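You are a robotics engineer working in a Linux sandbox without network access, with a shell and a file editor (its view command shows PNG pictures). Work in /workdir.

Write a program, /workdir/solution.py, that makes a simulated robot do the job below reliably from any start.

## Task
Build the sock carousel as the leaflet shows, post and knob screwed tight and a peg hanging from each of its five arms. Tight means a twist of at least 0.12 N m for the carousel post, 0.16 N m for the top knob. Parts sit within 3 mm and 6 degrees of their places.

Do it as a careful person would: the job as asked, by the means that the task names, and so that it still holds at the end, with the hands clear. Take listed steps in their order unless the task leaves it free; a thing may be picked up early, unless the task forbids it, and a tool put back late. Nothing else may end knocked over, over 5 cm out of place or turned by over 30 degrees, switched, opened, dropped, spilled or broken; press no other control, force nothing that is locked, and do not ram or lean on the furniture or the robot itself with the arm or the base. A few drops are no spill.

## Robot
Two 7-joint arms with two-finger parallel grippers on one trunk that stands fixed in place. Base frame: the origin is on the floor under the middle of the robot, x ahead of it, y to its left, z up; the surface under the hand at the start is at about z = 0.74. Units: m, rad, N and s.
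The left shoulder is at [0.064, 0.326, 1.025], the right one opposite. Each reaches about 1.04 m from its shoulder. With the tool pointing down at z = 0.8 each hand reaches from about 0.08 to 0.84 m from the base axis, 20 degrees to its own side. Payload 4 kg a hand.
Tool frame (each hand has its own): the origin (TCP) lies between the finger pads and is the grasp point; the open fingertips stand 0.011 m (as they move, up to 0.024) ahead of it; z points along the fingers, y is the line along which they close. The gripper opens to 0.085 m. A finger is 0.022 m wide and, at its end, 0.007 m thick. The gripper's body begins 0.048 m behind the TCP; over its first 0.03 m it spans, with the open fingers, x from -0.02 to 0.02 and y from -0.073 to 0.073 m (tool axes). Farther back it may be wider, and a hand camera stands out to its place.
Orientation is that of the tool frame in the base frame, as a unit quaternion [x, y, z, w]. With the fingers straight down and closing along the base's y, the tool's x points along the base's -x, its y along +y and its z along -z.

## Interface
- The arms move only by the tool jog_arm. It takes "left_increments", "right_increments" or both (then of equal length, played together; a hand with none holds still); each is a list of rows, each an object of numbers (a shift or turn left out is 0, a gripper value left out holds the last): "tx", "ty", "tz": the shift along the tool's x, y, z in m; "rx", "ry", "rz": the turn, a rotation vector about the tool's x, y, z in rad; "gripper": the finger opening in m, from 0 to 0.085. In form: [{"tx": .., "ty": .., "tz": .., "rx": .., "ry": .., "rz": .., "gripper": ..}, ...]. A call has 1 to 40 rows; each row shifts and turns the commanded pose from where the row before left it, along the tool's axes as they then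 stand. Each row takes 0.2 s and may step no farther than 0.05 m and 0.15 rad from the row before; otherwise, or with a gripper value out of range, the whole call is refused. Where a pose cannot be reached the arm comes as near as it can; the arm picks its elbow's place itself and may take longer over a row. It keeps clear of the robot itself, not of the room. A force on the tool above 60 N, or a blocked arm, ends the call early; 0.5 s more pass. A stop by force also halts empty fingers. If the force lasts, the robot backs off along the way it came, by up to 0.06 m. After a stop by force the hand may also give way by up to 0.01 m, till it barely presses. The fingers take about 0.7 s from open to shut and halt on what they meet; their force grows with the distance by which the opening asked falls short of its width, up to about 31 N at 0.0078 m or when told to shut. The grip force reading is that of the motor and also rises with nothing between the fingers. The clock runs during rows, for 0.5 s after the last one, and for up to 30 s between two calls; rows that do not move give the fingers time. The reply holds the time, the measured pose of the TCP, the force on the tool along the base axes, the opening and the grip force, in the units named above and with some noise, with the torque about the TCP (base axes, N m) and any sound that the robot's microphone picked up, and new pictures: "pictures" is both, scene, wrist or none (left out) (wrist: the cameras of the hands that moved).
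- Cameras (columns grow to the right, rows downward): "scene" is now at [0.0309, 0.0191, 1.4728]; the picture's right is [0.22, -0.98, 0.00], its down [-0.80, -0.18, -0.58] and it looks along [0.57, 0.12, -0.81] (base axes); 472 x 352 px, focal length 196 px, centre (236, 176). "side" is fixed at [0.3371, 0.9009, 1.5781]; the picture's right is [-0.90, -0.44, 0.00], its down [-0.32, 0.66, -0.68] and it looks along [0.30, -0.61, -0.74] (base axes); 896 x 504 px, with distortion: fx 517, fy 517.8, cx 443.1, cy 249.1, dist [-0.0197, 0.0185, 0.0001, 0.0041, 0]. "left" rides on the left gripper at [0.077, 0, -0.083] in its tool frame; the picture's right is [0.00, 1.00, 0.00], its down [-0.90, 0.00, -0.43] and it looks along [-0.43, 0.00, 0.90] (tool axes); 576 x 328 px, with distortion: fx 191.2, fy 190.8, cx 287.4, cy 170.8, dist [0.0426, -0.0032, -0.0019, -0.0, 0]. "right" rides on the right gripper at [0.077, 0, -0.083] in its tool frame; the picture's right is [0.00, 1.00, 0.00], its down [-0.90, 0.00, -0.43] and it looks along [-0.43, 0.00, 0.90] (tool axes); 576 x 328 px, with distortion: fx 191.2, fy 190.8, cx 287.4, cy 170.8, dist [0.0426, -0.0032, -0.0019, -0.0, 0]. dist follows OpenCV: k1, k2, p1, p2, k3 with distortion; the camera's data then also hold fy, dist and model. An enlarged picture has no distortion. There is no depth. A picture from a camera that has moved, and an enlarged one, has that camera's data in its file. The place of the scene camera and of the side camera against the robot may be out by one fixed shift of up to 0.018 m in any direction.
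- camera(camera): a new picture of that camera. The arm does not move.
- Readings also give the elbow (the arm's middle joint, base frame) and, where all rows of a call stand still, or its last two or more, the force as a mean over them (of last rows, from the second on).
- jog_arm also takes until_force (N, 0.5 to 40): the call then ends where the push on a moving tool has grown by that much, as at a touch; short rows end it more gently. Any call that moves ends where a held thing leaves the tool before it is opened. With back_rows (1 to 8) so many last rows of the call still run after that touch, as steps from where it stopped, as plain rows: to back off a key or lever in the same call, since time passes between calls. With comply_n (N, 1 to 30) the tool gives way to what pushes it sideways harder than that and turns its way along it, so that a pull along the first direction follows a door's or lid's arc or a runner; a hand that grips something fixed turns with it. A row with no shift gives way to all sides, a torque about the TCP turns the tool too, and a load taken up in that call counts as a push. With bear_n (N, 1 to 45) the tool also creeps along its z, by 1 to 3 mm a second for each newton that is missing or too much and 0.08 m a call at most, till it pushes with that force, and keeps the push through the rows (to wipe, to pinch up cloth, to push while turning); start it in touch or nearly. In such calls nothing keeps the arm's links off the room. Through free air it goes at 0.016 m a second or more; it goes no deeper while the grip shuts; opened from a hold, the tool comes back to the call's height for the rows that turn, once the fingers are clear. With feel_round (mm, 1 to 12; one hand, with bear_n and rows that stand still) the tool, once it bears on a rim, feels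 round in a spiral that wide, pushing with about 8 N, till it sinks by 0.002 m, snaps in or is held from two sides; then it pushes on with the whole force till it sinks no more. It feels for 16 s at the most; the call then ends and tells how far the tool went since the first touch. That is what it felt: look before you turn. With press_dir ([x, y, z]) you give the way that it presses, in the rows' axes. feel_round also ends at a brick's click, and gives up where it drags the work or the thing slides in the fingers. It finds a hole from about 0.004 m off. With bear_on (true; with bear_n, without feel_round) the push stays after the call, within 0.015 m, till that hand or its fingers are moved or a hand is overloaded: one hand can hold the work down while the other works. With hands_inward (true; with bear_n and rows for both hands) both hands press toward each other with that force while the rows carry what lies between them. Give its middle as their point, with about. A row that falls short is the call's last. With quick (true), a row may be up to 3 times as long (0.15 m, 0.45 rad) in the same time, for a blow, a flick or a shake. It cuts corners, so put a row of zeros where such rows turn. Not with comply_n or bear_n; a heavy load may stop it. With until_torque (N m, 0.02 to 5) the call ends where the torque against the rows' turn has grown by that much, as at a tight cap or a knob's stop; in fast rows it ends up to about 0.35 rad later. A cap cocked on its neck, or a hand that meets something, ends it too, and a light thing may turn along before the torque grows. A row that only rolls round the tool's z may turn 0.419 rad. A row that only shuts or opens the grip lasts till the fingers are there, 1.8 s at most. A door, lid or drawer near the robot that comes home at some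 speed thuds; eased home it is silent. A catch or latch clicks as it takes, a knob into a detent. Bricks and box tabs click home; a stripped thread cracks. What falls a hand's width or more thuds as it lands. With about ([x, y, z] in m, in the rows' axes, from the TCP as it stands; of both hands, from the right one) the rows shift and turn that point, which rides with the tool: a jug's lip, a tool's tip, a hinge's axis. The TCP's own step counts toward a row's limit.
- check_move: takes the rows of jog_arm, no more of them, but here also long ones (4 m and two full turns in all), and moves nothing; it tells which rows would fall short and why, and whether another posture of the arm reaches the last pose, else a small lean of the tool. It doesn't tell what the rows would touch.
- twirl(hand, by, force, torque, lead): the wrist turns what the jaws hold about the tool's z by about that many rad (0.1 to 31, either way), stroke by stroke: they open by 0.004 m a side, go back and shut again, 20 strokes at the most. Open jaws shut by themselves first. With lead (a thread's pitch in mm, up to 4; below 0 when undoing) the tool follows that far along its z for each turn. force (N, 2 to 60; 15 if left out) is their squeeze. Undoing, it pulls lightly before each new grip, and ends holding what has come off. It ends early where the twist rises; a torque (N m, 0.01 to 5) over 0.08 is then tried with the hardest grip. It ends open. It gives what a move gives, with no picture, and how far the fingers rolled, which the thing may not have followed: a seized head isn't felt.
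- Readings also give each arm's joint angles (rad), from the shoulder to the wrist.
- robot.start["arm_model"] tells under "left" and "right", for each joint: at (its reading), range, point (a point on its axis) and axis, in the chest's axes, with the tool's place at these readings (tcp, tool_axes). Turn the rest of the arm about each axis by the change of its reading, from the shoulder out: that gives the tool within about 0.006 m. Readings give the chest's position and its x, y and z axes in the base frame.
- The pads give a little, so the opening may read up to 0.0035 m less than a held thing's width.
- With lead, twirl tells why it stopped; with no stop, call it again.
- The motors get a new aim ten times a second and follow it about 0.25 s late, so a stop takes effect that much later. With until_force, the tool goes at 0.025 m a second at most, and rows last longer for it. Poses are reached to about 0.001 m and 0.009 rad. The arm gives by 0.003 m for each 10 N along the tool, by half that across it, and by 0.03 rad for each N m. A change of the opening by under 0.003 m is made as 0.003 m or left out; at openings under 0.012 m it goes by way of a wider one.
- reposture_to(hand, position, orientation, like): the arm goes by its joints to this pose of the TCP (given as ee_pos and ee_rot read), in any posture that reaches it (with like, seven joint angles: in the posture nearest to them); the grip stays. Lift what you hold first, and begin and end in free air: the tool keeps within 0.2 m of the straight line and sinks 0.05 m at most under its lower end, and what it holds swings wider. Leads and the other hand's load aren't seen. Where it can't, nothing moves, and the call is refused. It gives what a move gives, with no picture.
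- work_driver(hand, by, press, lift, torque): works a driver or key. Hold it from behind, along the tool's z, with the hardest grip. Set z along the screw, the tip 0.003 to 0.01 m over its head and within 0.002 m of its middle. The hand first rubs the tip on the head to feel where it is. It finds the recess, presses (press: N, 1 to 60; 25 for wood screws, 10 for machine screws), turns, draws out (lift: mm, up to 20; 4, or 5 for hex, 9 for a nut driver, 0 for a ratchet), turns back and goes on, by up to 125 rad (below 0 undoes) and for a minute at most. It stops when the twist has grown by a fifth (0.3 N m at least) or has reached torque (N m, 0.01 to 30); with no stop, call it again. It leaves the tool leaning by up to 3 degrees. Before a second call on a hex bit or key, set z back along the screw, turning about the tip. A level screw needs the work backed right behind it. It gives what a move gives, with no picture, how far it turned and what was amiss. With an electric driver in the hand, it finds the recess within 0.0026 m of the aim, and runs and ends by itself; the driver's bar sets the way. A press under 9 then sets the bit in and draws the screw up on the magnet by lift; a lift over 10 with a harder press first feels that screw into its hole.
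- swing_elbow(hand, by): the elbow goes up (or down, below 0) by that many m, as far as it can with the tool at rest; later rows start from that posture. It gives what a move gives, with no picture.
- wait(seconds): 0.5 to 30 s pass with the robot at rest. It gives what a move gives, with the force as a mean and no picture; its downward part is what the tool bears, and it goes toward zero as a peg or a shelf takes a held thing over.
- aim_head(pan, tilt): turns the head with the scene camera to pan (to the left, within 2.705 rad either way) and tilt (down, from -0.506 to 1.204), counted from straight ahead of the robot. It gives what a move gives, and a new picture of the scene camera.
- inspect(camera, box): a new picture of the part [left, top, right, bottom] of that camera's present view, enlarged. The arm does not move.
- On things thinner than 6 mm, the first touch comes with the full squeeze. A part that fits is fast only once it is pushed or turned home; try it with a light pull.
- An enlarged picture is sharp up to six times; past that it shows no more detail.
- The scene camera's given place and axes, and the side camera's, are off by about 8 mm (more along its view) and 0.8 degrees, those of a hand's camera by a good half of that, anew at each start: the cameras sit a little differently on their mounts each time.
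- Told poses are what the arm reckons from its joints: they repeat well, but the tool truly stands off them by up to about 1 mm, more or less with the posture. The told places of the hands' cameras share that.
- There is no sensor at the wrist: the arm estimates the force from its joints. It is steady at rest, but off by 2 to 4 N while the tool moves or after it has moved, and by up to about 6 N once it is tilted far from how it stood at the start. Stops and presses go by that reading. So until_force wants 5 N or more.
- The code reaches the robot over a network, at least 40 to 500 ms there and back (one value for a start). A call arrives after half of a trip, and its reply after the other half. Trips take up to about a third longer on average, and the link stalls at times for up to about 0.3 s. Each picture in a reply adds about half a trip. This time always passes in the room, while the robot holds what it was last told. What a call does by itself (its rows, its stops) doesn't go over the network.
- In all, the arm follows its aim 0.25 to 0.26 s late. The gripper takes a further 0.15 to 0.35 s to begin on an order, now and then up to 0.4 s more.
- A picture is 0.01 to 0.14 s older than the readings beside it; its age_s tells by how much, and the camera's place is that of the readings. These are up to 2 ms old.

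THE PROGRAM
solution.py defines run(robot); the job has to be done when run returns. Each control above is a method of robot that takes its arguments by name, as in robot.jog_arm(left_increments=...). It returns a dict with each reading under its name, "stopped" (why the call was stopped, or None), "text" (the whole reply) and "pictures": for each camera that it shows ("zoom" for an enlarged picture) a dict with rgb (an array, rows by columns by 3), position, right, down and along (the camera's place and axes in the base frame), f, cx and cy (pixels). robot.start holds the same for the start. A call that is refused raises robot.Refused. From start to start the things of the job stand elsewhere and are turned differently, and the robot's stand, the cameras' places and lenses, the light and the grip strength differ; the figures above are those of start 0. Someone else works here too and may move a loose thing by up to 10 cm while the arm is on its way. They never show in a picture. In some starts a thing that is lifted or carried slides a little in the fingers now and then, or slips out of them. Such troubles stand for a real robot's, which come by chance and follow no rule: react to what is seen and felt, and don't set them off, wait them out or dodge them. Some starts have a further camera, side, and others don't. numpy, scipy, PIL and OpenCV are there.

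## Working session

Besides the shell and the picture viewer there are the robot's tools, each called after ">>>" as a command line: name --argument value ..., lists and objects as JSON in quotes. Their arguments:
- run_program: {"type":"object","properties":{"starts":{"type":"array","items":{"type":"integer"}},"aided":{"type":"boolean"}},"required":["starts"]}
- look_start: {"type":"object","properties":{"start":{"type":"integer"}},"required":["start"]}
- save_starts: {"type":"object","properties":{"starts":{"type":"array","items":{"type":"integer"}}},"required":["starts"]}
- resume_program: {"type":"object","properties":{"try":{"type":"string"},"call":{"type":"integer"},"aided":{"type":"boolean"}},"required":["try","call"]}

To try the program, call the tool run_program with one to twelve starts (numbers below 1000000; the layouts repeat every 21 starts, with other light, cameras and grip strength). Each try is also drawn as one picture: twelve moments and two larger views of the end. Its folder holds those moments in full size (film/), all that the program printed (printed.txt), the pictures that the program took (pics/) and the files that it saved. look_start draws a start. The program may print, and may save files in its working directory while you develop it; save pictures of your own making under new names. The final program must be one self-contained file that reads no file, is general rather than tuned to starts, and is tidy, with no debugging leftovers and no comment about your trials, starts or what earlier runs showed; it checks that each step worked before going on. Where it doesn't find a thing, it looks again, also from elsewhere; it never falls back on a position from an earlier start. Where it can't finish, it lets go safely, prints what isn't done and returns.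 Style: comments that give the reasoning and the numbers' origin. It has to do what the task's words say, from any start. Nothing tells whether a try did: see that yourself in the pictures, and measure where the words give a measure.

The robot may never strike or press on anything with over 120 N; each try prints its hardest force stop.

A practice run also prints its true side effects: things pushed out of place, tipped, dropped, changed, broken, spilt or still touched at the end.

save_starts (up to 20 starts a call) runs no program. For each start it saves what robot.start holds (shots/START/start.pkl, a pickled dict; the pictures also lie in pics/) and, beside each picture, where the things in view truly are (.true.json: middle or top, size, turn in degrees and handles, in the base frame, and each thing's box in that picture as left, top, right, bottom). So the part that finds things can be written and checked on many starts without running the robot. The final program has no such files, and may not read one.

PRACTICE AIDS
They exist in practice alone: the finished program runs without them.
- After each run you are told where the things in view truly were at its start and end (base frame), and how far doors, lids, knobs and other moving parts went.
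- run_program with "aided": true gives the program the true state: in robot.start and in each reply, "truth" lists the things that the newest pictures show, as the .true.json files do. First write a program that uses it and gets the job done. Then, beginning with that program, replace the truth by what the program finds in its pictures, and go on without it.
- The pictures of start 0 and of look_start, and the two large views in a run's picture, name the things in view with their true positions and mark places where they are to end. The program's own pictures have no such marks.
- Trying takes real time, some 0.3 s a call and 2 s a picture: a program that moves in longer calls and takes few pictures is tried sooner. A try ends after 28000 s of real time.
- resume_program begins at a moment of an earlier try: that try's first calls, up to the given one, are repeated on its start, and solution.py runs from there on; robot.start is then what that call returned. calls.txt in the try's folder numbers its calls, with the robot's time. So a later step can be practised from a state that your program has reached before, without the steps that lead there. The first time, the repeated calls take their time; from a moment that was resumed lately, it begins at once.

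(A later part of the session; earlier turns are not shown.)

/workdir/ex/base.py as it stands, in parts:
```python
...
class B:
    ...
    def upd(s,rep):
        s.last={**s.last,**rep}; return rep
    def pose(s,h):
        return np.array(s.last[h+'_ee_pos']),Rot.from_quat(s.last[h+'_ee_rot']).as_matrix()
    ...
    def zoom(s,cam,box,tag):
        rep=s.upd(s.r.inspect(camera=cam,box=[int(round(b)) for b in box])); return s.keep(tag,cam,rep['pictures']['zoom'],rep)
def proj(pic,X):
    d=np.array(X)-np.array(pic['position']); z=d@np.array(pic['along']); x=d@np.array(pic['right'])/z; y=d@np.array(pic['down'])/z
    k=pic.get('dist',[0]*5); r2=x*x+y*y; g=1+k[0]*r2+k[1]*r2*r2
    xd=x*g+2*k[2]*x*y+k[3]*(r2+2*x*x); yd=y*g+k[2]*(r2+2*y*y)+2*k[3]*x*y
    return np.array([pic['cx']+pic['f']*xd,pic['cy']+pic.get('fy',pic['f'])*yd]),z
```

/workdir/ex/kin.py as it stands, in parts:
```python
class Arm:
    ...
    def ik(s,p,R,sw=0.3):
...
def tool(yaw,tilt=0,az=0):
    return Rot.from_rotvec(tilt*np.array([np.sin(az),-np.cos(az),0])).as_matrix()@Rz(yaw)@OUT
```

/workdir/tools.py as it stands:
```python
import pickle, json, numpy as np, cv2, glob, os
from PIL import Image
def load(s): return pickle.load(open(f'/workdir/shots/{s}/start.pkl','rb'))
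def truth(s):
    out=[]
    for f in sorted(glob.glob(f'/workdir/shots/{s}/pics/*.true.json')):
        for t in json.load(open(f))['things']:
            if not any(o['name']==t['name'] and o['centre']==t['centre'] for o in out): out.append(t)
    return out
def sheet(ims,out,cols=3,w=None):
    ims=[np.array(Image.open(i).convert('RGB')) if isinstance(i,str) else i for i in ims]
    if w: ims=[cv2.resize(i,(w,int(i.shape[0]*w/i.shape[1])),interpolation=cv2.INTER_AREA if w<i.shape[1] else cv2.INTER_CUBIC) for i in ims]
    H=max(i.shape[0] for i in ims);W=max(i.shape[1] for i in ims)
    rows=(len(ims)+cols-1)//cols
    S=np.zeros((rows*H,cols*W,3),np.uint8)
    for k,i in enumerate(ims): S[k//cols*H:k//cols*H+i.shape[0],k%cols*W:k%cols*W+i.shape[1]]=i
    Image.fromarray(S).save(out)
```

>>> run_program --starts '[0]'

```text
start 0: the program ran to its end; ended at 98 s after 37 calls; force stops 0; side effects: none; picture: runs/004_start0/film.png
truly, at the start (base frame, m): iron foot middle [0.731, 0.127, 0.761], turned 175.0 degrees; carousel hub middle [0.514, 0.289, 0.752], turned 153.0 degrees; carousel arm middle [0.54, 0.028, 0.747], turned -69.0 degrees; hanging peg middle [0.606, -0.048, 0.749], turned -1.0 degrees; carousel arm middle [0.579, 0.443, 0.759], turned 78.0 degrees; hanging peg middle [0.623, -0.286, 0.749], turned -151.0 degrees; carousel arm middle [0.346, 0.133, 0.747], turned -97.0 degrees; hanging peg middle [0.417, -0.207, 0.749], turned -158.0 degrees; carousel arm middle [0.438, 0.526, 0.747], turned 79.0 degrees; hanging peg middle [0.801, -0.059, 0.749], turned -50.0 degrees; carousel arm middle [0.482, 0.181, 0.747], turned 174.0 degrees; hanging peg middle [0.431, 0.01, 0.749], turned -117.0 degrees; locking disc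 middle [0.43, -0.109, 0.745], turned -2.0 degrees; carousel post middle [0.759, -0.229, 0.755], turned 18.0 degrees; top knob middle [0.317, 0.343, 0.752], turned 46.0 degrees; peg rack middle [0.6, -0.155, 0.771], turned -90.0 degrees
truly, at the end (base frame, m): iron foot middle [0.731, 0.127, 0.761], turned 175.0 degrees; carousel hub middle [0.514, 0.289, 0.752], turned 153.0 degrees; carousel arm middle [0.54, 0.028, 0.747], turned -69.0 degrees; hanging peg middle [0.606, -0.048, 0.749], turned -1.0 degrees; carousel arm middle [0.579, 0.443, 0.759], turned 78.0 degrees; hanging peg middle [0.623, -0.286, 0.749], turned -151.0 degrees; carousel arm middle [0.346, 0.133, 0.747], turned -97.0 degrees; hanging peg middle [0.417, -0.207, 0.749], turned -158.0 degrees; carousel arm middle [0.438, 0.526, 0.747], turned 79.0 degrees; hanging peg middle [0.801, -0.059, 0.749], turned -50.0 degrees; carousel arm middle [0.482, 0.181, 0.747], turned 174.0 degrees; hanging peg middle [0.431, 0.01, 0.749], turned -117.0 degrees; locking disc middle [0.43, -0.109, 0.745], turned -2.0 degrees; carousel post middle [0.759, -0.229, 0.755], turned 18.0 degrees; top knob middle [0.317, 0.343, 0.752], turned 46.0 degrees; arm rest middle [0.616, 0.423, 0.751], turned -102.0 degrees
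]
0.002 [ 451.6  330.4 1049.8] [1.0, 0.0, 0.0, -0.002]
reposture left [0.5, 0.2, 0.95] [ 0.287  0.443 -0.     1.609 -0.     1.09  -1.287]
   err [-0.1 -0.2  0. ] 0.2715697618149896 ['chest axes: [[1.0, 0.0, 0.0], [0.0, 1.0, 0.0], [0.0, 0.0, 1.0]]', 'head pan, tilt: [-1.002, 0.497]']
    rp left [ 0.274  0.443 -0.019  1.609  0.012  1.089 -1.299] sw 0.03 t 72.4 fkerr [ 0.009 -0.363  0.089] None
reposture left [0.5, 0.2, 0.95] [-0.338  0.629 -1.025  1.609  0.563  1.228  1.202]
   err [-0.5  0.1  0.1] 0.14977311321309877 ['chest axes: [[1.0, 0.0, 0.0], [0.0, 1.0, 0.0], [0.0, 0.0, 1.0]]', 'head pan, tilt: [-1.002, 0.497]']
    rp left [-0.3    0.635 -0.967  1.587  0.55   1.216  1.225] sw 0.59 t 80.4 fkerr [-0.215  0.405  0.275] None
go left [0.5 0.2 0.9] err mm [ 0. -1.  0.] deg 0.11 None F [0.7, 1.1, 2.4] t 81.4
    go left [-0.278  0.705 -0.934  1.662  0.623  1.103  1.161] sw 0.61 t 81.4 fkerr [-0.012 -0.518  0.038] None
reposture left [0.5, 0.25, 1.0] [-0.257  0.427 -0.646  1.551  0.266  1.253 -0.429]
   err [-0.1  0.1  0.1] 0.16205682887045078 ['chest axes: [[1.0, 0.0, 0.0], [0.0, 1.0, 0.0], [0.0, 0.0, 1.0]]', 'head pan, tilt: [-1.002, 0.497]']
    rp left [-0.229  0.438 -0.606  1.536  0.258  1.25  -0.414] sw 0.31 t 86.8 fkerr [-0.606 -0.038 -0.263] None
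time_s: 86.8
left_ee_pos: [0.4999, 0.2501, 1.0001]
left_ee_rot: [1.0, -0.001, 0.0, -0.001]
left_wrist_force: [0.4, -0.3, -1.1]
left_wrist_torque: [-0.33, -0.02, -0.16]
left_width: 0.0851
left_gripper_force: 0.0
left_joint angles: [-0.229, 0.438, -0.606, 1.536, 0.258, 1.25, -0.414]
left_elbow: [0.2292, 0.3758, 1.4071]
right_ee_pos: [0.3502, -0.4499, 1.0501]
right_ee_rot: [1.0, 0.0, 0.002, -0.001]
right_wrist_force: [1.0, -2.5, -0.8]
right_wrist_torque: [0.3, 0.08, 0.05]
right_width: 0.0851
right_gripper_force: 0.0
right_joint angles: [-1.599, 0.211, -1.398, 1.794, 0.211, 1.314, 0.15]
right_elbow: [0.047, -0.4111, 1.4379]
chest position: [-0.0001, -0.0, 1.0247]
chest axes: [[1.0, 0.0, 0.0], [0.0, 1.0, 0.0], [0.0, 0.0, 1.0]]
head pan, tilt: [-1.002, 0.497]
reposture right [0.5, -0.1, 1.12] [-0.528  0.465 -0.621  1.664 -0.91   1.221  1.926]
   err [-0.2  0.2 -0.1] 0.09649686448427769 ['chest axes: [[1.0, 0.0, 0.0], [0.0, 1.0, 0.0], [0.0, 0.0, 1.0]]', 'head pan, tilt: [-1.002, 0.497]']
    rp right [-0.527  0.483 -0.623  1.653 -0.901  1.215  1.927] sw 0.33 t 92.7 fkerr [-0.488  0.437  0.048] None
go left [0.5  0.25 1.  ] err mm [0.  0.2 0.4] deg 0.17 None F [1.1, -0.1, 0.6] t 96.1
grip left 0.026 0.026 0.1 None
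```

```bash
cd /workdir; d=$(ls -d runs/* | tail -1); echo $d; cut -c1-220 $d/printed.txt; ls $d/pics
```

```text
runs/004_start0
    s left [ 2.426 -0.813  1.447  1.571  0.808  1.66   2.201] sw 1.12 t 0.0 fkerr [-0.523  0.67  -0.642] None
    s right [-0.065  0.349 -0.745  1.445  0.236  1.436  2.459] sw 0.32 t 0.0 fkerr [ 0.27  -0.522 -0.118] None
reposture left [0.45, 0.33, 1.05] [-0.686  0.289 -0.905  1.615  0.232  1.351 -0.25 ]
   err [0. 0. 0.] 0.16205682887045078 ['chest axes: [[1.0, 0.0, 0.0], [0.0, 1.0, 0.0], [0.0, 0.0, 1.0]]', 'head pan, tilt: [-1.002, 0.497]']
    rp left [-0.634  0.302 -0.841  1.595  0.232  1.346 -0.234] sw 0.31 t 13.0 fkerr [0.138 0.085 0.268] None
reposture right [0.35, -0.45, 1.05] [-1.718  0.204 -1.548  1.82   0.21   1.322  0.118]
   err [0.1 0.2 0.3] 0.25623408857393887 ['chest axes: [[1.0, 0.0, 0.0], [0.0, 1.0, 0.0], [0.0, 0.0, 1.0]]', 'head pan, tilt: [-1.002, 0.497]']
    rp right [-1.6    0.211 -1.401  1.794  0.213  1.314  0.148] sw 0.29 t 20.5 fkerr [-0.022  0.224  0.048] None
go left [0.7 0.1 0.9] err mm [1.  0.5 0.4] deg 0.54 None F [-0.1, 1.4, 0.8] t 23.1
    go left [ 0.206  1.119 -0.6    0.552  0.527  1.555 -0.513] sw 0.60 t 23.1 fkerr [-0.098 -0.355 -0.334] None
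go left [0.8 0.  0.9] err mm [-74.9  74.6  -0.2] deg 0.47 None F [-0.2, 1.3, 0.7] t 24.6
    go left [ 0.358  1.312 -0.55   0.038  0.543  1.794 -0.384] sw 1.05 t 24.6 fkerr [-0.278 -0.277  0.304] None
go left [0.6 0.  0.9] err mm [0.1 0.9 0.4] deg 0.37 None F [0.5, 0.1, -0.9] t 27.8
    go left [ 1.147  0.7    0.529  1.808  1.093  0.253 -1.833] sw -0.32 t 27.8 fkerr [-0.025 -0.543  0.128] None
go left [0.6 0.  0.9] err mm [ 0.7 -0.5 -0.2] deg 0.19 None F [0.3, 2.0, 2.2] t 30.5
    go left [-0.319  1.129 -1.122  1.405  0.288  0.724 -0.452] sw 0.98 t 30.5 fkerr [-0.049  0.077 -0.192] None
go left [0.6 0.1 0.9] err mm [-1.2 -0.5  0.3] deg 0.37 None F [0.3, -1.6, -1.8] t 33.5
    go left [ 0.579  1.162 -0.353  0.627  0.822  1.883 -0.759] sw 0.38 t 33.5 fkerr [-0.113 -0.792  0.558] None
go left [0.5 0.2 0.9] err mm [-0.3 -0.9  1. ] deg 0.36 None F [0.5, 1.1, 0.1] t 35.5
    go left [-0.086  0.962 -0.703  1.126  0.332  1.676 -0.543] sw 0.60 t 35.5 fkerr [-0.     0.975 -0.304] None
go left [0.5 0.2 0.9] err mm [ 1.1  1.4 -0.7] deg 0.42 None F [-0.6, 1.4, -0.8] t 38.7
    go left [ 0.075  0.534 -0.307  1.676  0.187  0.963 -1.955] sw 0.19 t 38.7 fkerr [-0.061 -0.274  0.086] None
go left [0.5 0.2 0.9] err mm [-0.2  0.1 -0.5] deg 0.43 None F [0.0, 1.5, 1.0] t 41.3
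    go left [ 0.363  0.503  0.11   1.698 -0.061  0.941 -3.032] sw -0.04 t 41.3 fkerr [-0.372 -0.635 -0.559] None
go left [0.5 0.2 0.9] err mm [-0.4  0.6 -0.6] deg 0.59 None F [0.3, -0.1, 0.8] t 44.2
    go left [ 0.194  0.511 -0.134  1.688  0.082  0.948 -1.85 ] sw 0.09 t 44.2 fkerr [-0.355 -0.402  0.392] None
go left [0.5 0.2 0.9] err mm [ 0.7 -0.5  0.1] deg 0.34 None F [-0.1, 0.8, 1.1] t 47.2
    go left [-0.072  0.576 -0.543  1.669  0.339  0.997 -0.592] sw 0.33 t 47.2 fkerr [-0.675  0.71  -0.026] None
go left [0.5 0.2 0.9] err mm [-0.2 -0.3  0.6] deg 0.18 None F [0.3, 0.4, 0.5] t 51.8
    go left [-0.374  0.819 -1.164  1.667  0.799  1.208  1.515] sw 0.81 t 51.8 fkerr [-0.677  0.41  -0.355] None
go left [0.35 0.   0.9 ] err mm [ 0.8 -0.6  0.8] deg 0.44 None F [1.2, 0.9, -0.2] t 54.8
    go left [ 0.351  0.595 -0.759  1.731  0.476  1.009 -0.291] sw 0.45 t 54.8 fkerr [ 0.002 -0.304  0.194] None
go left [0.35 0.4  0.9 ] err mm [ 2.1 -0.9 -1. ] deg 0.53 None F [0.7, 0.4, 0.8] t 58.4
    go left [-0.665  0.243 -0.504  2.168  0.164  0.77   0.065] sw 0.15 t 58.4 fkerr [-0.634  0.082 -0.18 ] None
go left [0.45 0.33 1.05] err mm [ 0.1  1.  -0.1] deg 0.23 None F [-0.8, 0.5, -0.3] t 60.7
    go left [-0.466  0.255 -0.595  1.599  0.15   1.333 -0.15 ] sw 0.20 t 60.7 fkerr [-0.069  0.227  0.137] None
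    still left [-0.466  0.257 -0.597  1.599  0.15   1.333 -0.152] sw 0.20 t 61.9 fkerr [-0.049 -0.404 -0.367] None
[ 450.1  330.9 1049.8] [1.0, 0.0, 0.0, -0.002]
    still left [-0.466  0.257 -0.597  1.599  0.15   1.333 -0.152] sw 0.20 t 63.1 fkerr [-0.049 -0.404 -0.367] None
[ 450.1  330.9 1049.8] [1.0, 0.0, 0.0, -0.002]
    still left [-0.466  0.257 -0.597  1.599  0.15   1.333 -0.152] sw 0.20 t 64.3 fkerr [-0.049 -0.404 -0.367] None
[ 450.1  330.9 1049.8] [1.0, 0.0, 0.0, -0.002]
0.0003 [ 450.1  330.9 1049.8] [1.0, 0.0, 0.0, -0.002]
0.0003 [ 450.1  330.9 1049.8] [1.0, 0.0, 0.0, -0.002]
0.0003 [ 450.1  330.9 1049.8] [1.0, 0.0, 0.0, -0.002]
-0.001 [ 450.1  330.9 1049.8] [1.0, 0.0, 0.0, -0.002]
0.002 [ 451.6  330.4 1049.8] [1.0, 0.0, 0.0, -0.002]
reposture left [0.5, 0.2, 0.95] [ 0.287  0.443 -0.     1.609 -0.     1.09  -1.287]
   err [-0.1 -0.2  0. ] 0.2715697618149896 ['chest axes: [[1.0, 0.0, 0.0], [0.0, 1.0, 0.0], [0.0, 0.0, 1.0]]', 'head pan, tilt: [-1.002, 0.497]']
    rp left [ 0.274  0.443 -0.019  1.609  0.012  1.089 -1.299] sw 0.03 t 72.4 fkerr [ 0.009 -0.363  0.089] None
reposture left [0.5, 0.2, 0.95] [-0.338  0.629 -1.025  1.609  0.563  1.228  1.202]
   err [-0.5  0.1  0.1] 0.14977311321309877 ['chest axes: [[1.0, 0.0, 0.0], [0.0, 1.0, 0.0], [0.0, 0.0, 1.0]]', 'head pan, tilt: [-1.002, 0.497]']
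    rp left [-0.3    0.635 -0.967  1.587  0.55   1.216  1.225] sw 0.59 t 80.4 fkerr [-0.215  0.405  0.275] None
go left [0.5 0.2 0.9] err mm [ 0. -1.  0.] deg 0.11 None F [0.7, 1.1, 2.4] t 81.4
    go left [-0.278  0.705 -0.934  1.662  0.623  1.103  1.161] sw 0.61 t 81.4 fkerr [-0.012 -0.518  0.038] None
reposture left [0.5, 0.25, 1.0] [-0.257  0.427 -0.646  1.551  0.266  1.253 -0.429]
   err [-0.1  0.1  0.1] 0.16205682887045078 ['chest axes: [[1.0, 0.0, 0.0], [0.0, 1.0, 0.0], [0.0, 0.0, 1.0]]', 'head pan, tilt: [-1.002, 0.497]']
    rp left [-0.229  0.438 -0.606  1.536  0.258  1.25  -0.414] sw 0.31 t 86.8 fkerr [-0.606 -0.038 -0.263] None
time_s: 86.8
left_ee_pos: [0.4999, 0.2501, 1.0001]
left_ee_rot: [1.0, -0.001, 0.0, -0.001]
left_wrist_force: [0.4, -0.3, -1.1]
left_wrist_torque: [-0.33, -0.02, -0.16]
left_width: 0.0851
left_gripper_force: 0.0
left_joint angles: [-0.229, 0.438, -0.606, 1.536, 0.258, 1.25, -0.414]
left_elbow: [0.2292, 0.3758, 1.4071]
right_ee_pos: [0.3502, -0.4499, 1.0501]
right_ee_rot: [1.0, 0.0, 0.002, -0.001]
right_wrist_force: [1.0, -2.5, -0.8]
right_wrist_torque: [0.3, 0.08, 0.05]
right_width: 0.0851
right_gripper_force: 0.0
right_joint angles: [-1.599, 0.211, -1.398, 1.794, 0.211, 1.314, 0.15]
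right_elbow: [0.047, -0.4111, 1.4379]
chest position: [-0.0001, -0.0, 1.0247]
chest axes: [[1.0, 0.0, 0.0], [0.0, 1.0, 0.0], [0.0, 0.0, 1.0]]
head pan, tilt: [-1.002, 0.497]
reposture right [0.5, -0.1, 1.12] [-0.528  0.465 -0.621  1.664 -0.91   1.221  1.926]
   err [-0.2  0.2 -0.1] 0.09649686448427769 ['chest axes: [[1.0, 0.0, 0.0], [0.0, 1.0, 0.0], [0.0, 0.0, 1.0]]', 'head pan, tilt: [-1.002, 0.497]']
    rp right [-0.527  0.483 -0.623  1.653 -0.901  1.215  1.927] sw 0.33 t 92.7 fkerr [-0.488  0.437  0.048] None
go left [0.5  0.25 1.  ] err mm [0.  0.2 0.4] deg 0.17 None F [1.1, -0.1, 0.6] t 96.1
grip left 0.026 0.026 0.1 None
000_left.json
000_left.png
000_right.json
000_right.png
000_scene.json
000_scene.png
000_side.json
000_side.png
001_scene.json
001_scene.png
002_scene.json
002_scene.png
045_right.json
045_right.png
047_right.json
047_right.png
050_right.json
050_right.png
051_left.json
051_left.png
```

```bash
cd /workdir; python3 -c "
from tools import *
d='runs/004_start0/pics/'
sheet([d+n+'.png' for n in ['001_scene','002_scene','045_right','047_right','050_right','051_left']],'v/a.png',cols=2,w=900)
from scipy.spatial.transform import Rotation as Rot
np.set_printoptions(precision=2,suppress=True)
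for f in sorted(glob.glob('runs/00[34]*/*.pkl')):
    d=pickle.load(open(f,'rb'));c=d['cam'];s=d['state'];p=d['pic']
    R=Rot.from_quat(s[c+'_ee_rot']).as_matrix()
    print(f,c,1e3*R.T@(p['position']-np.array(s[c+'_ee_pos'])),1e3*R.T@p['along'],1e3*R.T@p['right'])
"
```

```text
runs/003_start0/000_hub.pkl left [ 77.16  -0.03 -81.85] [-431.9    -0.09  901.95] [   0.4  1000.01    0.3 ]
runs/003_start0/001_hub_z.pkl left [ 77.26   0.07 -81.95] [-433.1     0.31  901.34] [   0.5  1000.01   -0.1 ]
runs/003_start0/002_arm.pkl left [ 76.57  -0.38 -82.16] [-429.45    0.04  903.05] [   0.38 1000.      0.1 ]
runs/003_start0/003_arm_z.pkl left [ 76.34  -0.56 -82.26] [-428.87   -0.23  903.34] [  -0.02 1000.05    0.21]
runs/003_start0/004_foot.pkl left [ 76.9    0.17 -81.59] [-430.47   -0.41  902.7 ] [   0.48 1000.02    0.67]
runs/003_start0/005_foot_z.pkl left [ 76.99   0.2  -81.49] [-430.8     0.01  902.49] [   0.67 1000.07    0.37]
runs/003_start0/006_stud.pkl left [ 76.69  -0.11 -81.89] [-430.92   -0.34  902.41] [  -0.3  1000.05    0.28]
runs/003_start0/007_stud_z.pkl left [ 76.66  -0.01 -81.89] [-431.02   -0.37  902.31] [  -0.21 1000.08    0.28]
runs/003_start0/008_leaf.pkl left [ 77.44   0.74 -81.92] [-430.61    3.39  902.49] [  1.64 999.98  -3.02]
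runs/003_start0/009_leaf_z.pkl left [ 77.49   0.55 -81.95] [-429.73    3.63  902.98] [  0.81 999.99  -3.67]
runs/003_start0/010_disc.pkl right [ 77.31   0.29 -82.47] [-430.71   -2.12  902.45] [  0.14 999.95   2.41]
runs/003_start0/011_disc_z.pkl right [ 77.41   0.29 -82.37] [-431.61   -2.43  901.96] [  0.14 999.96   2.81]
runs/003_start0/012_peg.pkl right [ 77.47   0.58 -83.07] [-429.44    0.88  903.  ] [ -0.66 999.99  -1.29]
runs/003_start0/013_peg_z.pkl right [ 77.47   0.58 -83.17] [-429.17    1.86  903.2 ] [  -0.52 1000.03   -2.29]
runs/003_start0/014_post.pkl right [ 77.48   0.02 -82.57] [-431.27   -0.1   902.21] [ -0.05 999.95   0.11]
runs/003_start0/015_post_z.pkl right [ 77.51  -0.07 -82.76] [-431.43    0.37  902.21] [  0.27 999.95  -0.29]
runs/004_start0/000_g1.pkl right [ 76.85  -0.43 -82.59] [-430.68    1.95  902.48] [   0.74 1000.     -1.72]
runs/004_start0/001_g2.pkl right [ 76.79  -0.15 -82.43] [-430.28   -0.81  902.72] [   0.47 1000.      1.21]
runs/004_start0/002_g3.pkl right [ 76.79  -0.15 -82.43] [-430.28   -0.81  902.72] [   0.47 1000.      1.21]
runs/004_start0/003_g4.pkl left [ 77.18   0.18 -81.91] [-431.42    1.98  902.11] [   0.8  1000.     -1.82]
```

View /workdir/v/a.png

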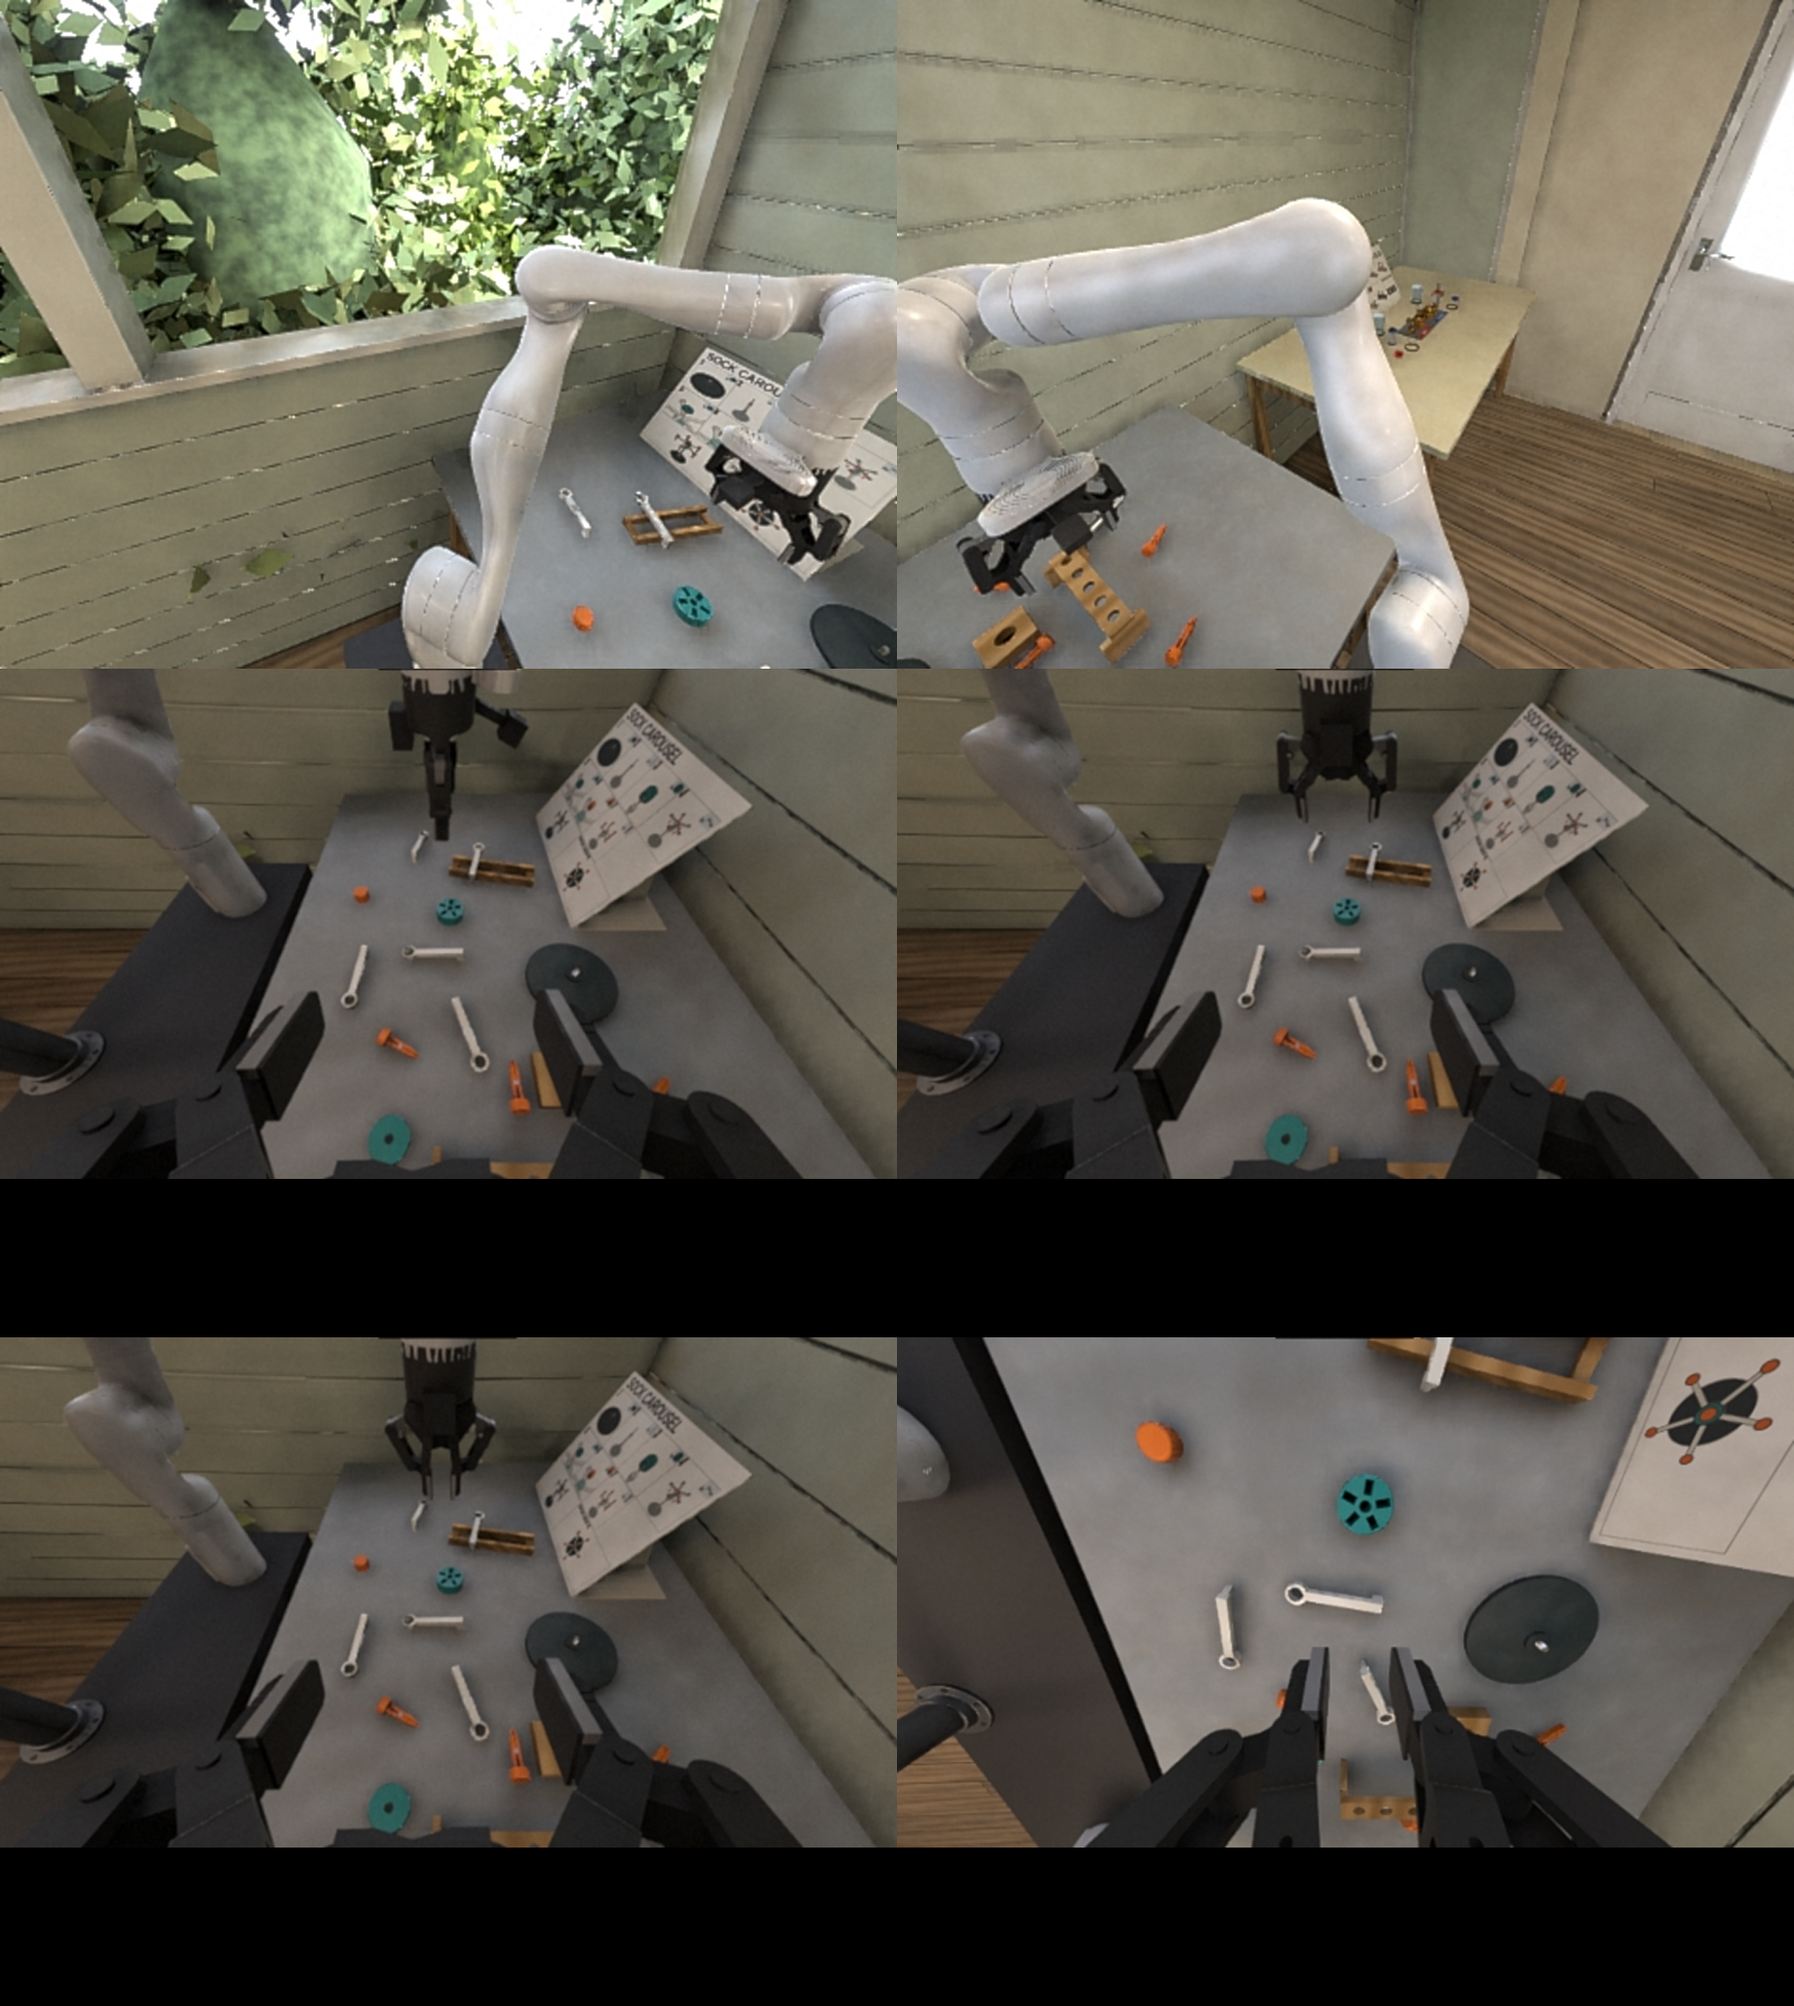

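```bash
cd /workdir; cat > ex/util.py <<'E'
np.set_printoptions(precision=4,suppress=True,linewidth=200)
CAM=np.array([0.077,0,-0.083])
class X(B):
    def __init__(s,robot,model=None):
        B.__init__(s,robot); s.K={h:Arm(model or robot.start,h) for h in('left','right')}
        s.cmd={h:s.pose(h) for h in s.K}
    def rp(s,h,p,R,sw=0.25):
        p=np.array(p,float); q=s.K[h].ik(p,R,sw)
        if q is None: print('no ik',p); return False
        try: s.upd(s.r.reposture_to(hand=h,position=p.tolist(),orientation=Rot.from_matrix(R).as_quat().tolist(),like=q.tolist()))
        except s.r.Refused as e: print('refused',e); return False
        s.cmd[h]=(p,R); return True
    def mv(s,h,p,R=None,step=0.04,rstep=0.13,still=1,show=False,**kw):
        p0,R0=s.cmd[h]; p=np.array(p,float); R=R0 if R is None else R
        rows=s.rows(p0,R0,p,R,step,rstep)+[dict(tx=0.)]*still
        for i in range(0,len(rows),40):
            rep=s.upd(s.r.jog_arm(**{h+'_increments':rows[i:i+40]},**kw))
            if rep['stopped']: break
        p1,R1=s.pose(h); s.cmd[h]=(p,R) if not rep['stopped'] else (p1,R1)
        e=np.linalg.norm(p1-p)
        if show or e>0.002 or rep['stopped']: print('mv',h,p,'err mm',np.round((p1-p)*1e3,1),'deg %.2f'%np.degrees(Rot.from_matrix(R1.T@R).magnitude()),rep['stopped'],'F',rep[h+'_wrist_force'],'T',rep[h+'_wrist_torque'],'w',rep[h+'_width'],'t',rep['time_s'])
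        return rep
    def campic(s,h):
        p,R=s.pose(h); d=dict(s.r.start['pictures'][h]) if h in s.r.start.get('pictures',{}) else dict(f=191.2,fy=190.8,cx=287.4,cy=170.8,dist=[0.0426,-0.0032,-0.0019,0,0])
        d.update(position=p+R@CAM,right=R[:,1],down=R@[-.9026,0,-.4305],along=R@[-.4305,0,.9026]); return d
    def zoom_at(s,h,Xw,size,tag):
        uv,z=proj(s.campic(h),Xw); r=max(size/z*191,27.3)
        return s.zoom(h,[max(0,uv[0]-r),max(0,uv[1]-r),min(576,uv[0]+r),min(328,uv[1]+r)],tag)
    def look(s,h,Xw,R,dist,ang,size,tag,rp=False):
        p=np.array(Xw)-R@(CAM+dist*np.array([-np.sin(ang),0,np.cos(ang)]))
        if s.K[h].ik(p,R) is None: print('unreachable',tag,p); return
        if rp: s.rp(h,p,R)
        else: s.mv(h,p,R,still=3)
        return s.zoom_at(h,Xw,size,tag)
E
cat > ex/e3.py <<'E'
def run(robot):
    b=X(robot)
    park={'left':[0.33,0.45,1.1],'right':[0.33,-0.45,1.1]}
    for h in park: b.rp(h,park[h],tool(0))
    S=[0.511,0.019,0.782]
    for h in ('left','right'):
        b.mv(h,[0.45,0.0,1.0])
        a0=-0.6 if h=='left' else 0.6
        for yaw,tilt,az,d,ang in [(-2.2,0,0,.17,.3),(-1.1,0,0,.17,.3),(0,0,0,.17,.3),(1.1,0,0,.17,.3),(2.2,0,0,.17,.3),(1.1,0,0,.26,.0),(0,0.5,0,.17,.3),(0,0.5,1.57,.18,.3),(0,0.5,-1.57,.18,.3),(0,0.3,3.14,.17,.3),(-1.2,0,0,.25,.6),(0,0.8,0,.18,.1)]:
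            b.look(h,S,tool(yaw+a0,tilt,az+a0),d,ang,0.022,'stud_'+h)
        if h=='left':
            for nm,P,sz,y0 in [('armrest',[0.628,0.353,0.759],0.05,0.2),('arm',[0.411,0.161,0.747],0.05,-0.94),('knob',[0.712,0.233,0.752],0.025,0)]:
                b.mv(h,[P[0]-0.1,P[1],0.95],tool(y0))
                b.look(h,P,tool(y0),0.18,0.1,sz,nm)
                b.look(h,P,tool(y0,0.9,y0),0.24,-0.1,sz,nm)
                b.mv(h,b.cmd[h][0]+[0,0,0.05],tool(y0))
        else:
            for nm,P,sz,y0 in [('hub',[0.546,-0.124,0.752],0.035,0.3),('post',[0.64,0.022,0.755],0.06,0.0),('peg',[0.485,-0.338,0.749],0.03,1.22),('disc',[0.34,-0.056,0.745],0.035,0.5)]:
                b.mv(h,[P[0]-0.05,P[1],0.97],tool(y0))
                b.look(h,P,tool(y0),0.19,0.05,sz,nm)
                b.look(h,P,tool(y0,0.7,y0),0.24,-0.1,sz,nm)
                b.mv(h,b.cmd[h][0]+[0,0,0.05],tool(y0))
        b.mv(h,b.cmd[h][0]+[0,0,0.08]); b.mv(h,park[h],tool(0))
E
cat ex/base.py ex/kin.py ex/util.py ex/e3.py > solution.py
```

```text
(no output)
```

>>> run_program --starts '[2]' --aided true

```text
start 2: the program ran to its end; ended at 217 s after 98 calls; force stops 0; side effects: none; picture: runs/005_start2/film.png
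truly, at the start (base frame, m): iron foot middle [0.511, 0.019, 0.761], turned 92.0 degrees; carousel hub middle [0.546, -0.124, 0.752], turned 118.0 degrees; carousel arm middle [0.588, 0.189, 0.747], turned 33.0 degrees; hanging peg middle [0.665, -0.07, 0.749], turned 133.0 degrees; carousel arm middle [0.736, 0.106, 0.747], turned -89.0 degrees; hanging peg middle [0.774, -0.189, 0.749], turned 117.0 degrees; carousel arm middle [0.411, 0.161, 0.747], turned -144.0 degrees; hanging peg middle [0.807, -0.029, 0.749], turned -154.0 degrees; carousel arm middle [0.628, 0.353, 0.759], turned 102.0 degrees; hanging peg middle [0.485, -0.338, 0.749], turned -110.0 degrees; carousel arm middle [0.668, 0.361, 0.759], turned 102.0 degrees; hanging peg middle [0.382, -0.261, 0.749], turned -167.0 degrees; locking disc middle [0.34, -0.056, 0.745], turned -7.0 degrees; carousel post middle [0.64, 0.022, 0.755], turned -107.0 degrees; top knob middle [0.712, 0.233, 0.752], turned -179.0 degrees; peg rack middle [0.6, -0.255, 0.771], turned -90.0 degrees
truly, at the end (base frame, m): iron foot middle [0.511, 0.019, 0.761], turned 92.0 degrees; carousel hub middle [0.546, -0.124, 0.752], turned 118.0 degrees; carousel arm middle [0.559, 0.224, 0.755], turned 37.0 degrees; hanging peg middle [0.665, -0.07, 0.749], turned 133.0 degrees; carousel arm middle [0.736, 0.106, 0.747], turned -89.0 degrees; hanging peg middle [0.774, -0.189, 0.749], turned 117.0 degrees; carousel arm middle [0.411, 0.161, 0.747], turned -144.0 degrees; hanging peg middle [0.807, -0.029, 0.749], turned -154.0 degrees; carousel arm middle [0.628, 0.353, 0.759], turned 102.0 degrees; hanging peg middle [0.485, -0.338, 0.749], turned -110.0 degrees; carousel arm middle [0.668, 0.361, 0.759], turned 102.0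 degrees; hanging peg middle [0.382, -0.261, 0.749], turned -167.0 degrees; locking disc middle [0.34, -0.056, 0.745], turned -7.0 degrees; carousel post middle [0.64, 0.022, 0.755], turned -107.0 degrees; top knob middle [0.712, 0.233, 0.752], turned -179.0 degrees; peg rack middle [0.6, -0.255, 0.771], turned -90.0 degrees
0
mv left [0.5272 0.233  0.8198] err mm [ 38.3 -19.6   2.8] deg 15.08 None F [0.7, -2.3, -2.7] T [0.34, 0.11, 0.09] w 0.0852 t 106.4
mv left [0.5272 0.233  0.8998] err mm [ 55.3 -27.7   0.7] deg 15.06 None F [-0.7, -0.8, 0.1] T [0.14, -0.17, 0.06] w 0.0852 t 108.0
mv left [0.33 0.45 1.1 ] err mm [130.8 -30.   55.5] deg 15.15 None F [0.4, -0.9, -1.5] T [0.21, 0.04, 0.04] w 0.0852 t 110.9
mv right [ 0.3763 -0.1765  0.8061] err mm [26.8  7.8 13. ] deg 10.47 None F [1.3, 1.1, 2.0] T [-0.23, 0.23, -0.06] w 0.0852 t 172.1
mv right [ 0.3763 -0.1765  0.8561] err mm [35.7 10.4 12.3] deg 9.87 None F [-0.6, 1.5, -0.3] T [-0.11, -0.03, 0.07] w 0.0852 t 175.4
mv right [0.59  0.022 0.97 ] err mm [ 24.6  -8.1 -44.1] deg 10.36 None F [0.9, 1.6, 0.1] T [-0.22, 0.13, 0.11] w 0.0852 t 178.7
mv right [0.5725 0.022  0.8618] err mm [  6.4 -14.3 -39.2] deg 10.47 None F [1.4, 1.2, 1.7] T [-0.12, 0.21, 0.09] w 0.0852 t 181.2
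mv right [0.4624 0.022  0.8091] err mm [ -0.5 -20.1 -19.6] deg 10.44 None F [2.9, 0.9, 0.4] T [-0.12, 0.42, -0.29] w 0.0852 t 184.6
mv right [0.4624 0.022  0.8591] err mm [  8.3 -17.1 -20. ] deg 10.55 None F [1.2, 0.0, 0.1] T [0.04, 0.25, 0.0] w 0.0852 t 187.5
mv right [ 0.435 -0.338  0.97 ] err mm [ 40.2 -11.3  -0.4] deg 10.19 None F [1.5, 2.6, 0.3] T [-0.26, 0.34, 0.01] w 0.0852 t 190.6
mv right [ 0.4618 -0.4014  0.8558] err mm [ 22.6 -16.5  -0.6] deg 10.19 None F [2.3, 0.5, 0.5] T [0.06, 0.35, 0.06] w 0.0852 t 192.9
mv right [ 0.424  -0.5048  0.8031] err mm [34.  18.4 26.3] deg 22.01 None F [1.8, 0.9, 1.6] T [-0.15, 0.39, 0.05] w 0.0852 t 195.6
mv right [ 0.424  -0.5048  0.8531] err mm [45.5 32.8 22.1] deg 21.93 None F [1.9, 1.4, 0.6] T [-0.03, 0.19, -0.08] w 0.0852 t 198.5
mv right [ 0.29  -0.056  0.97 ] err mm [ 37.9  45.4 -74.2] deg 22.28 None F [1.7, 1.3, 1.3] T [-0.02, 0.16, -0.08] w 0.0852 t 202.2
mv right [ 0.2808 -0.0884  0.8518] err mm [ 13.2  12.4 -54.9] deg 22.19 None F [1.1, 0.8, 1.4] T [0.03, 0.14, -0.13] w 0.0852 t 204.5
mv right [ 0.1842 -0.1411  0.7991] err mm [34.1 15.  -9.2] deg 31.50 None F [1.2, 1.0, 0.7] T [0.01, 0.32, -0.12] w 0.0852 t 208.5
mv right [ 0.1842 -0.1411  0.8491] err mm [ 53.4  32.7 -16.7] deg 31.68 None F [0.9, -0.3, 1.0] T [0.21, 0.06, -0.16] w 0.0852 t 211.8
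mv right [ 0.1842 -0.1411  0.9291] err mm [ 82.3  62.8 -28.5] deg 31.63 None F [0.0, -0.2, -0.7] T [0.11, -0.05, -0.05] w 0.0852 t 213.3
mv right [ 0.33 -0.45  1.1 ] err mm [170.2 141.1  -2.6] deg 31.70 None F [2.4, 0.9, -0.6] T [0.07, 0.17, -0.07] w 0.0852 t 216.4
```

```bash
cd /workdir; d=$(ls -d runs/* | tail -1); python3 -c "
from tools import *
fs=sorted(glob.glob('$d/*.pkl'));print([os.path.basename(f)[:-4] for f in fs])
P=[pickle.load(open(f,'rb')) for f in fs]
sheet([p['pic']['rgb'] for p in P if not p['tag'].startswith('stud')]+[P[11]['pic']['rgb']],'v/a.png',cols=3)
"
```

```text
['000_stud_left', '001_stud_left', '002_stud_left', '003_stud_left', '004_stud_left', '005_stud_left', '006_stud_left', '007_stud_left', '008_stud_left', '009_stud_left', '010_stud_left', '011_stud_left', '012_armrest', '013_armrest', '014_arm', '015_arm', '016_knob', '017_knob', '018_stud_right', '019_stud_right', '020_stud_right', '021_stud_right', '022_stud_right', '023_stud_right', '024_stud_right', '025_stud_right', '026_stud_right', '027_stud_right', '028_stud_right', '029_stud_right', '030_hub', '031_hub', '032_post', '033_post', '034_peg', '035_peg', '036_disc', '037_disc']
```

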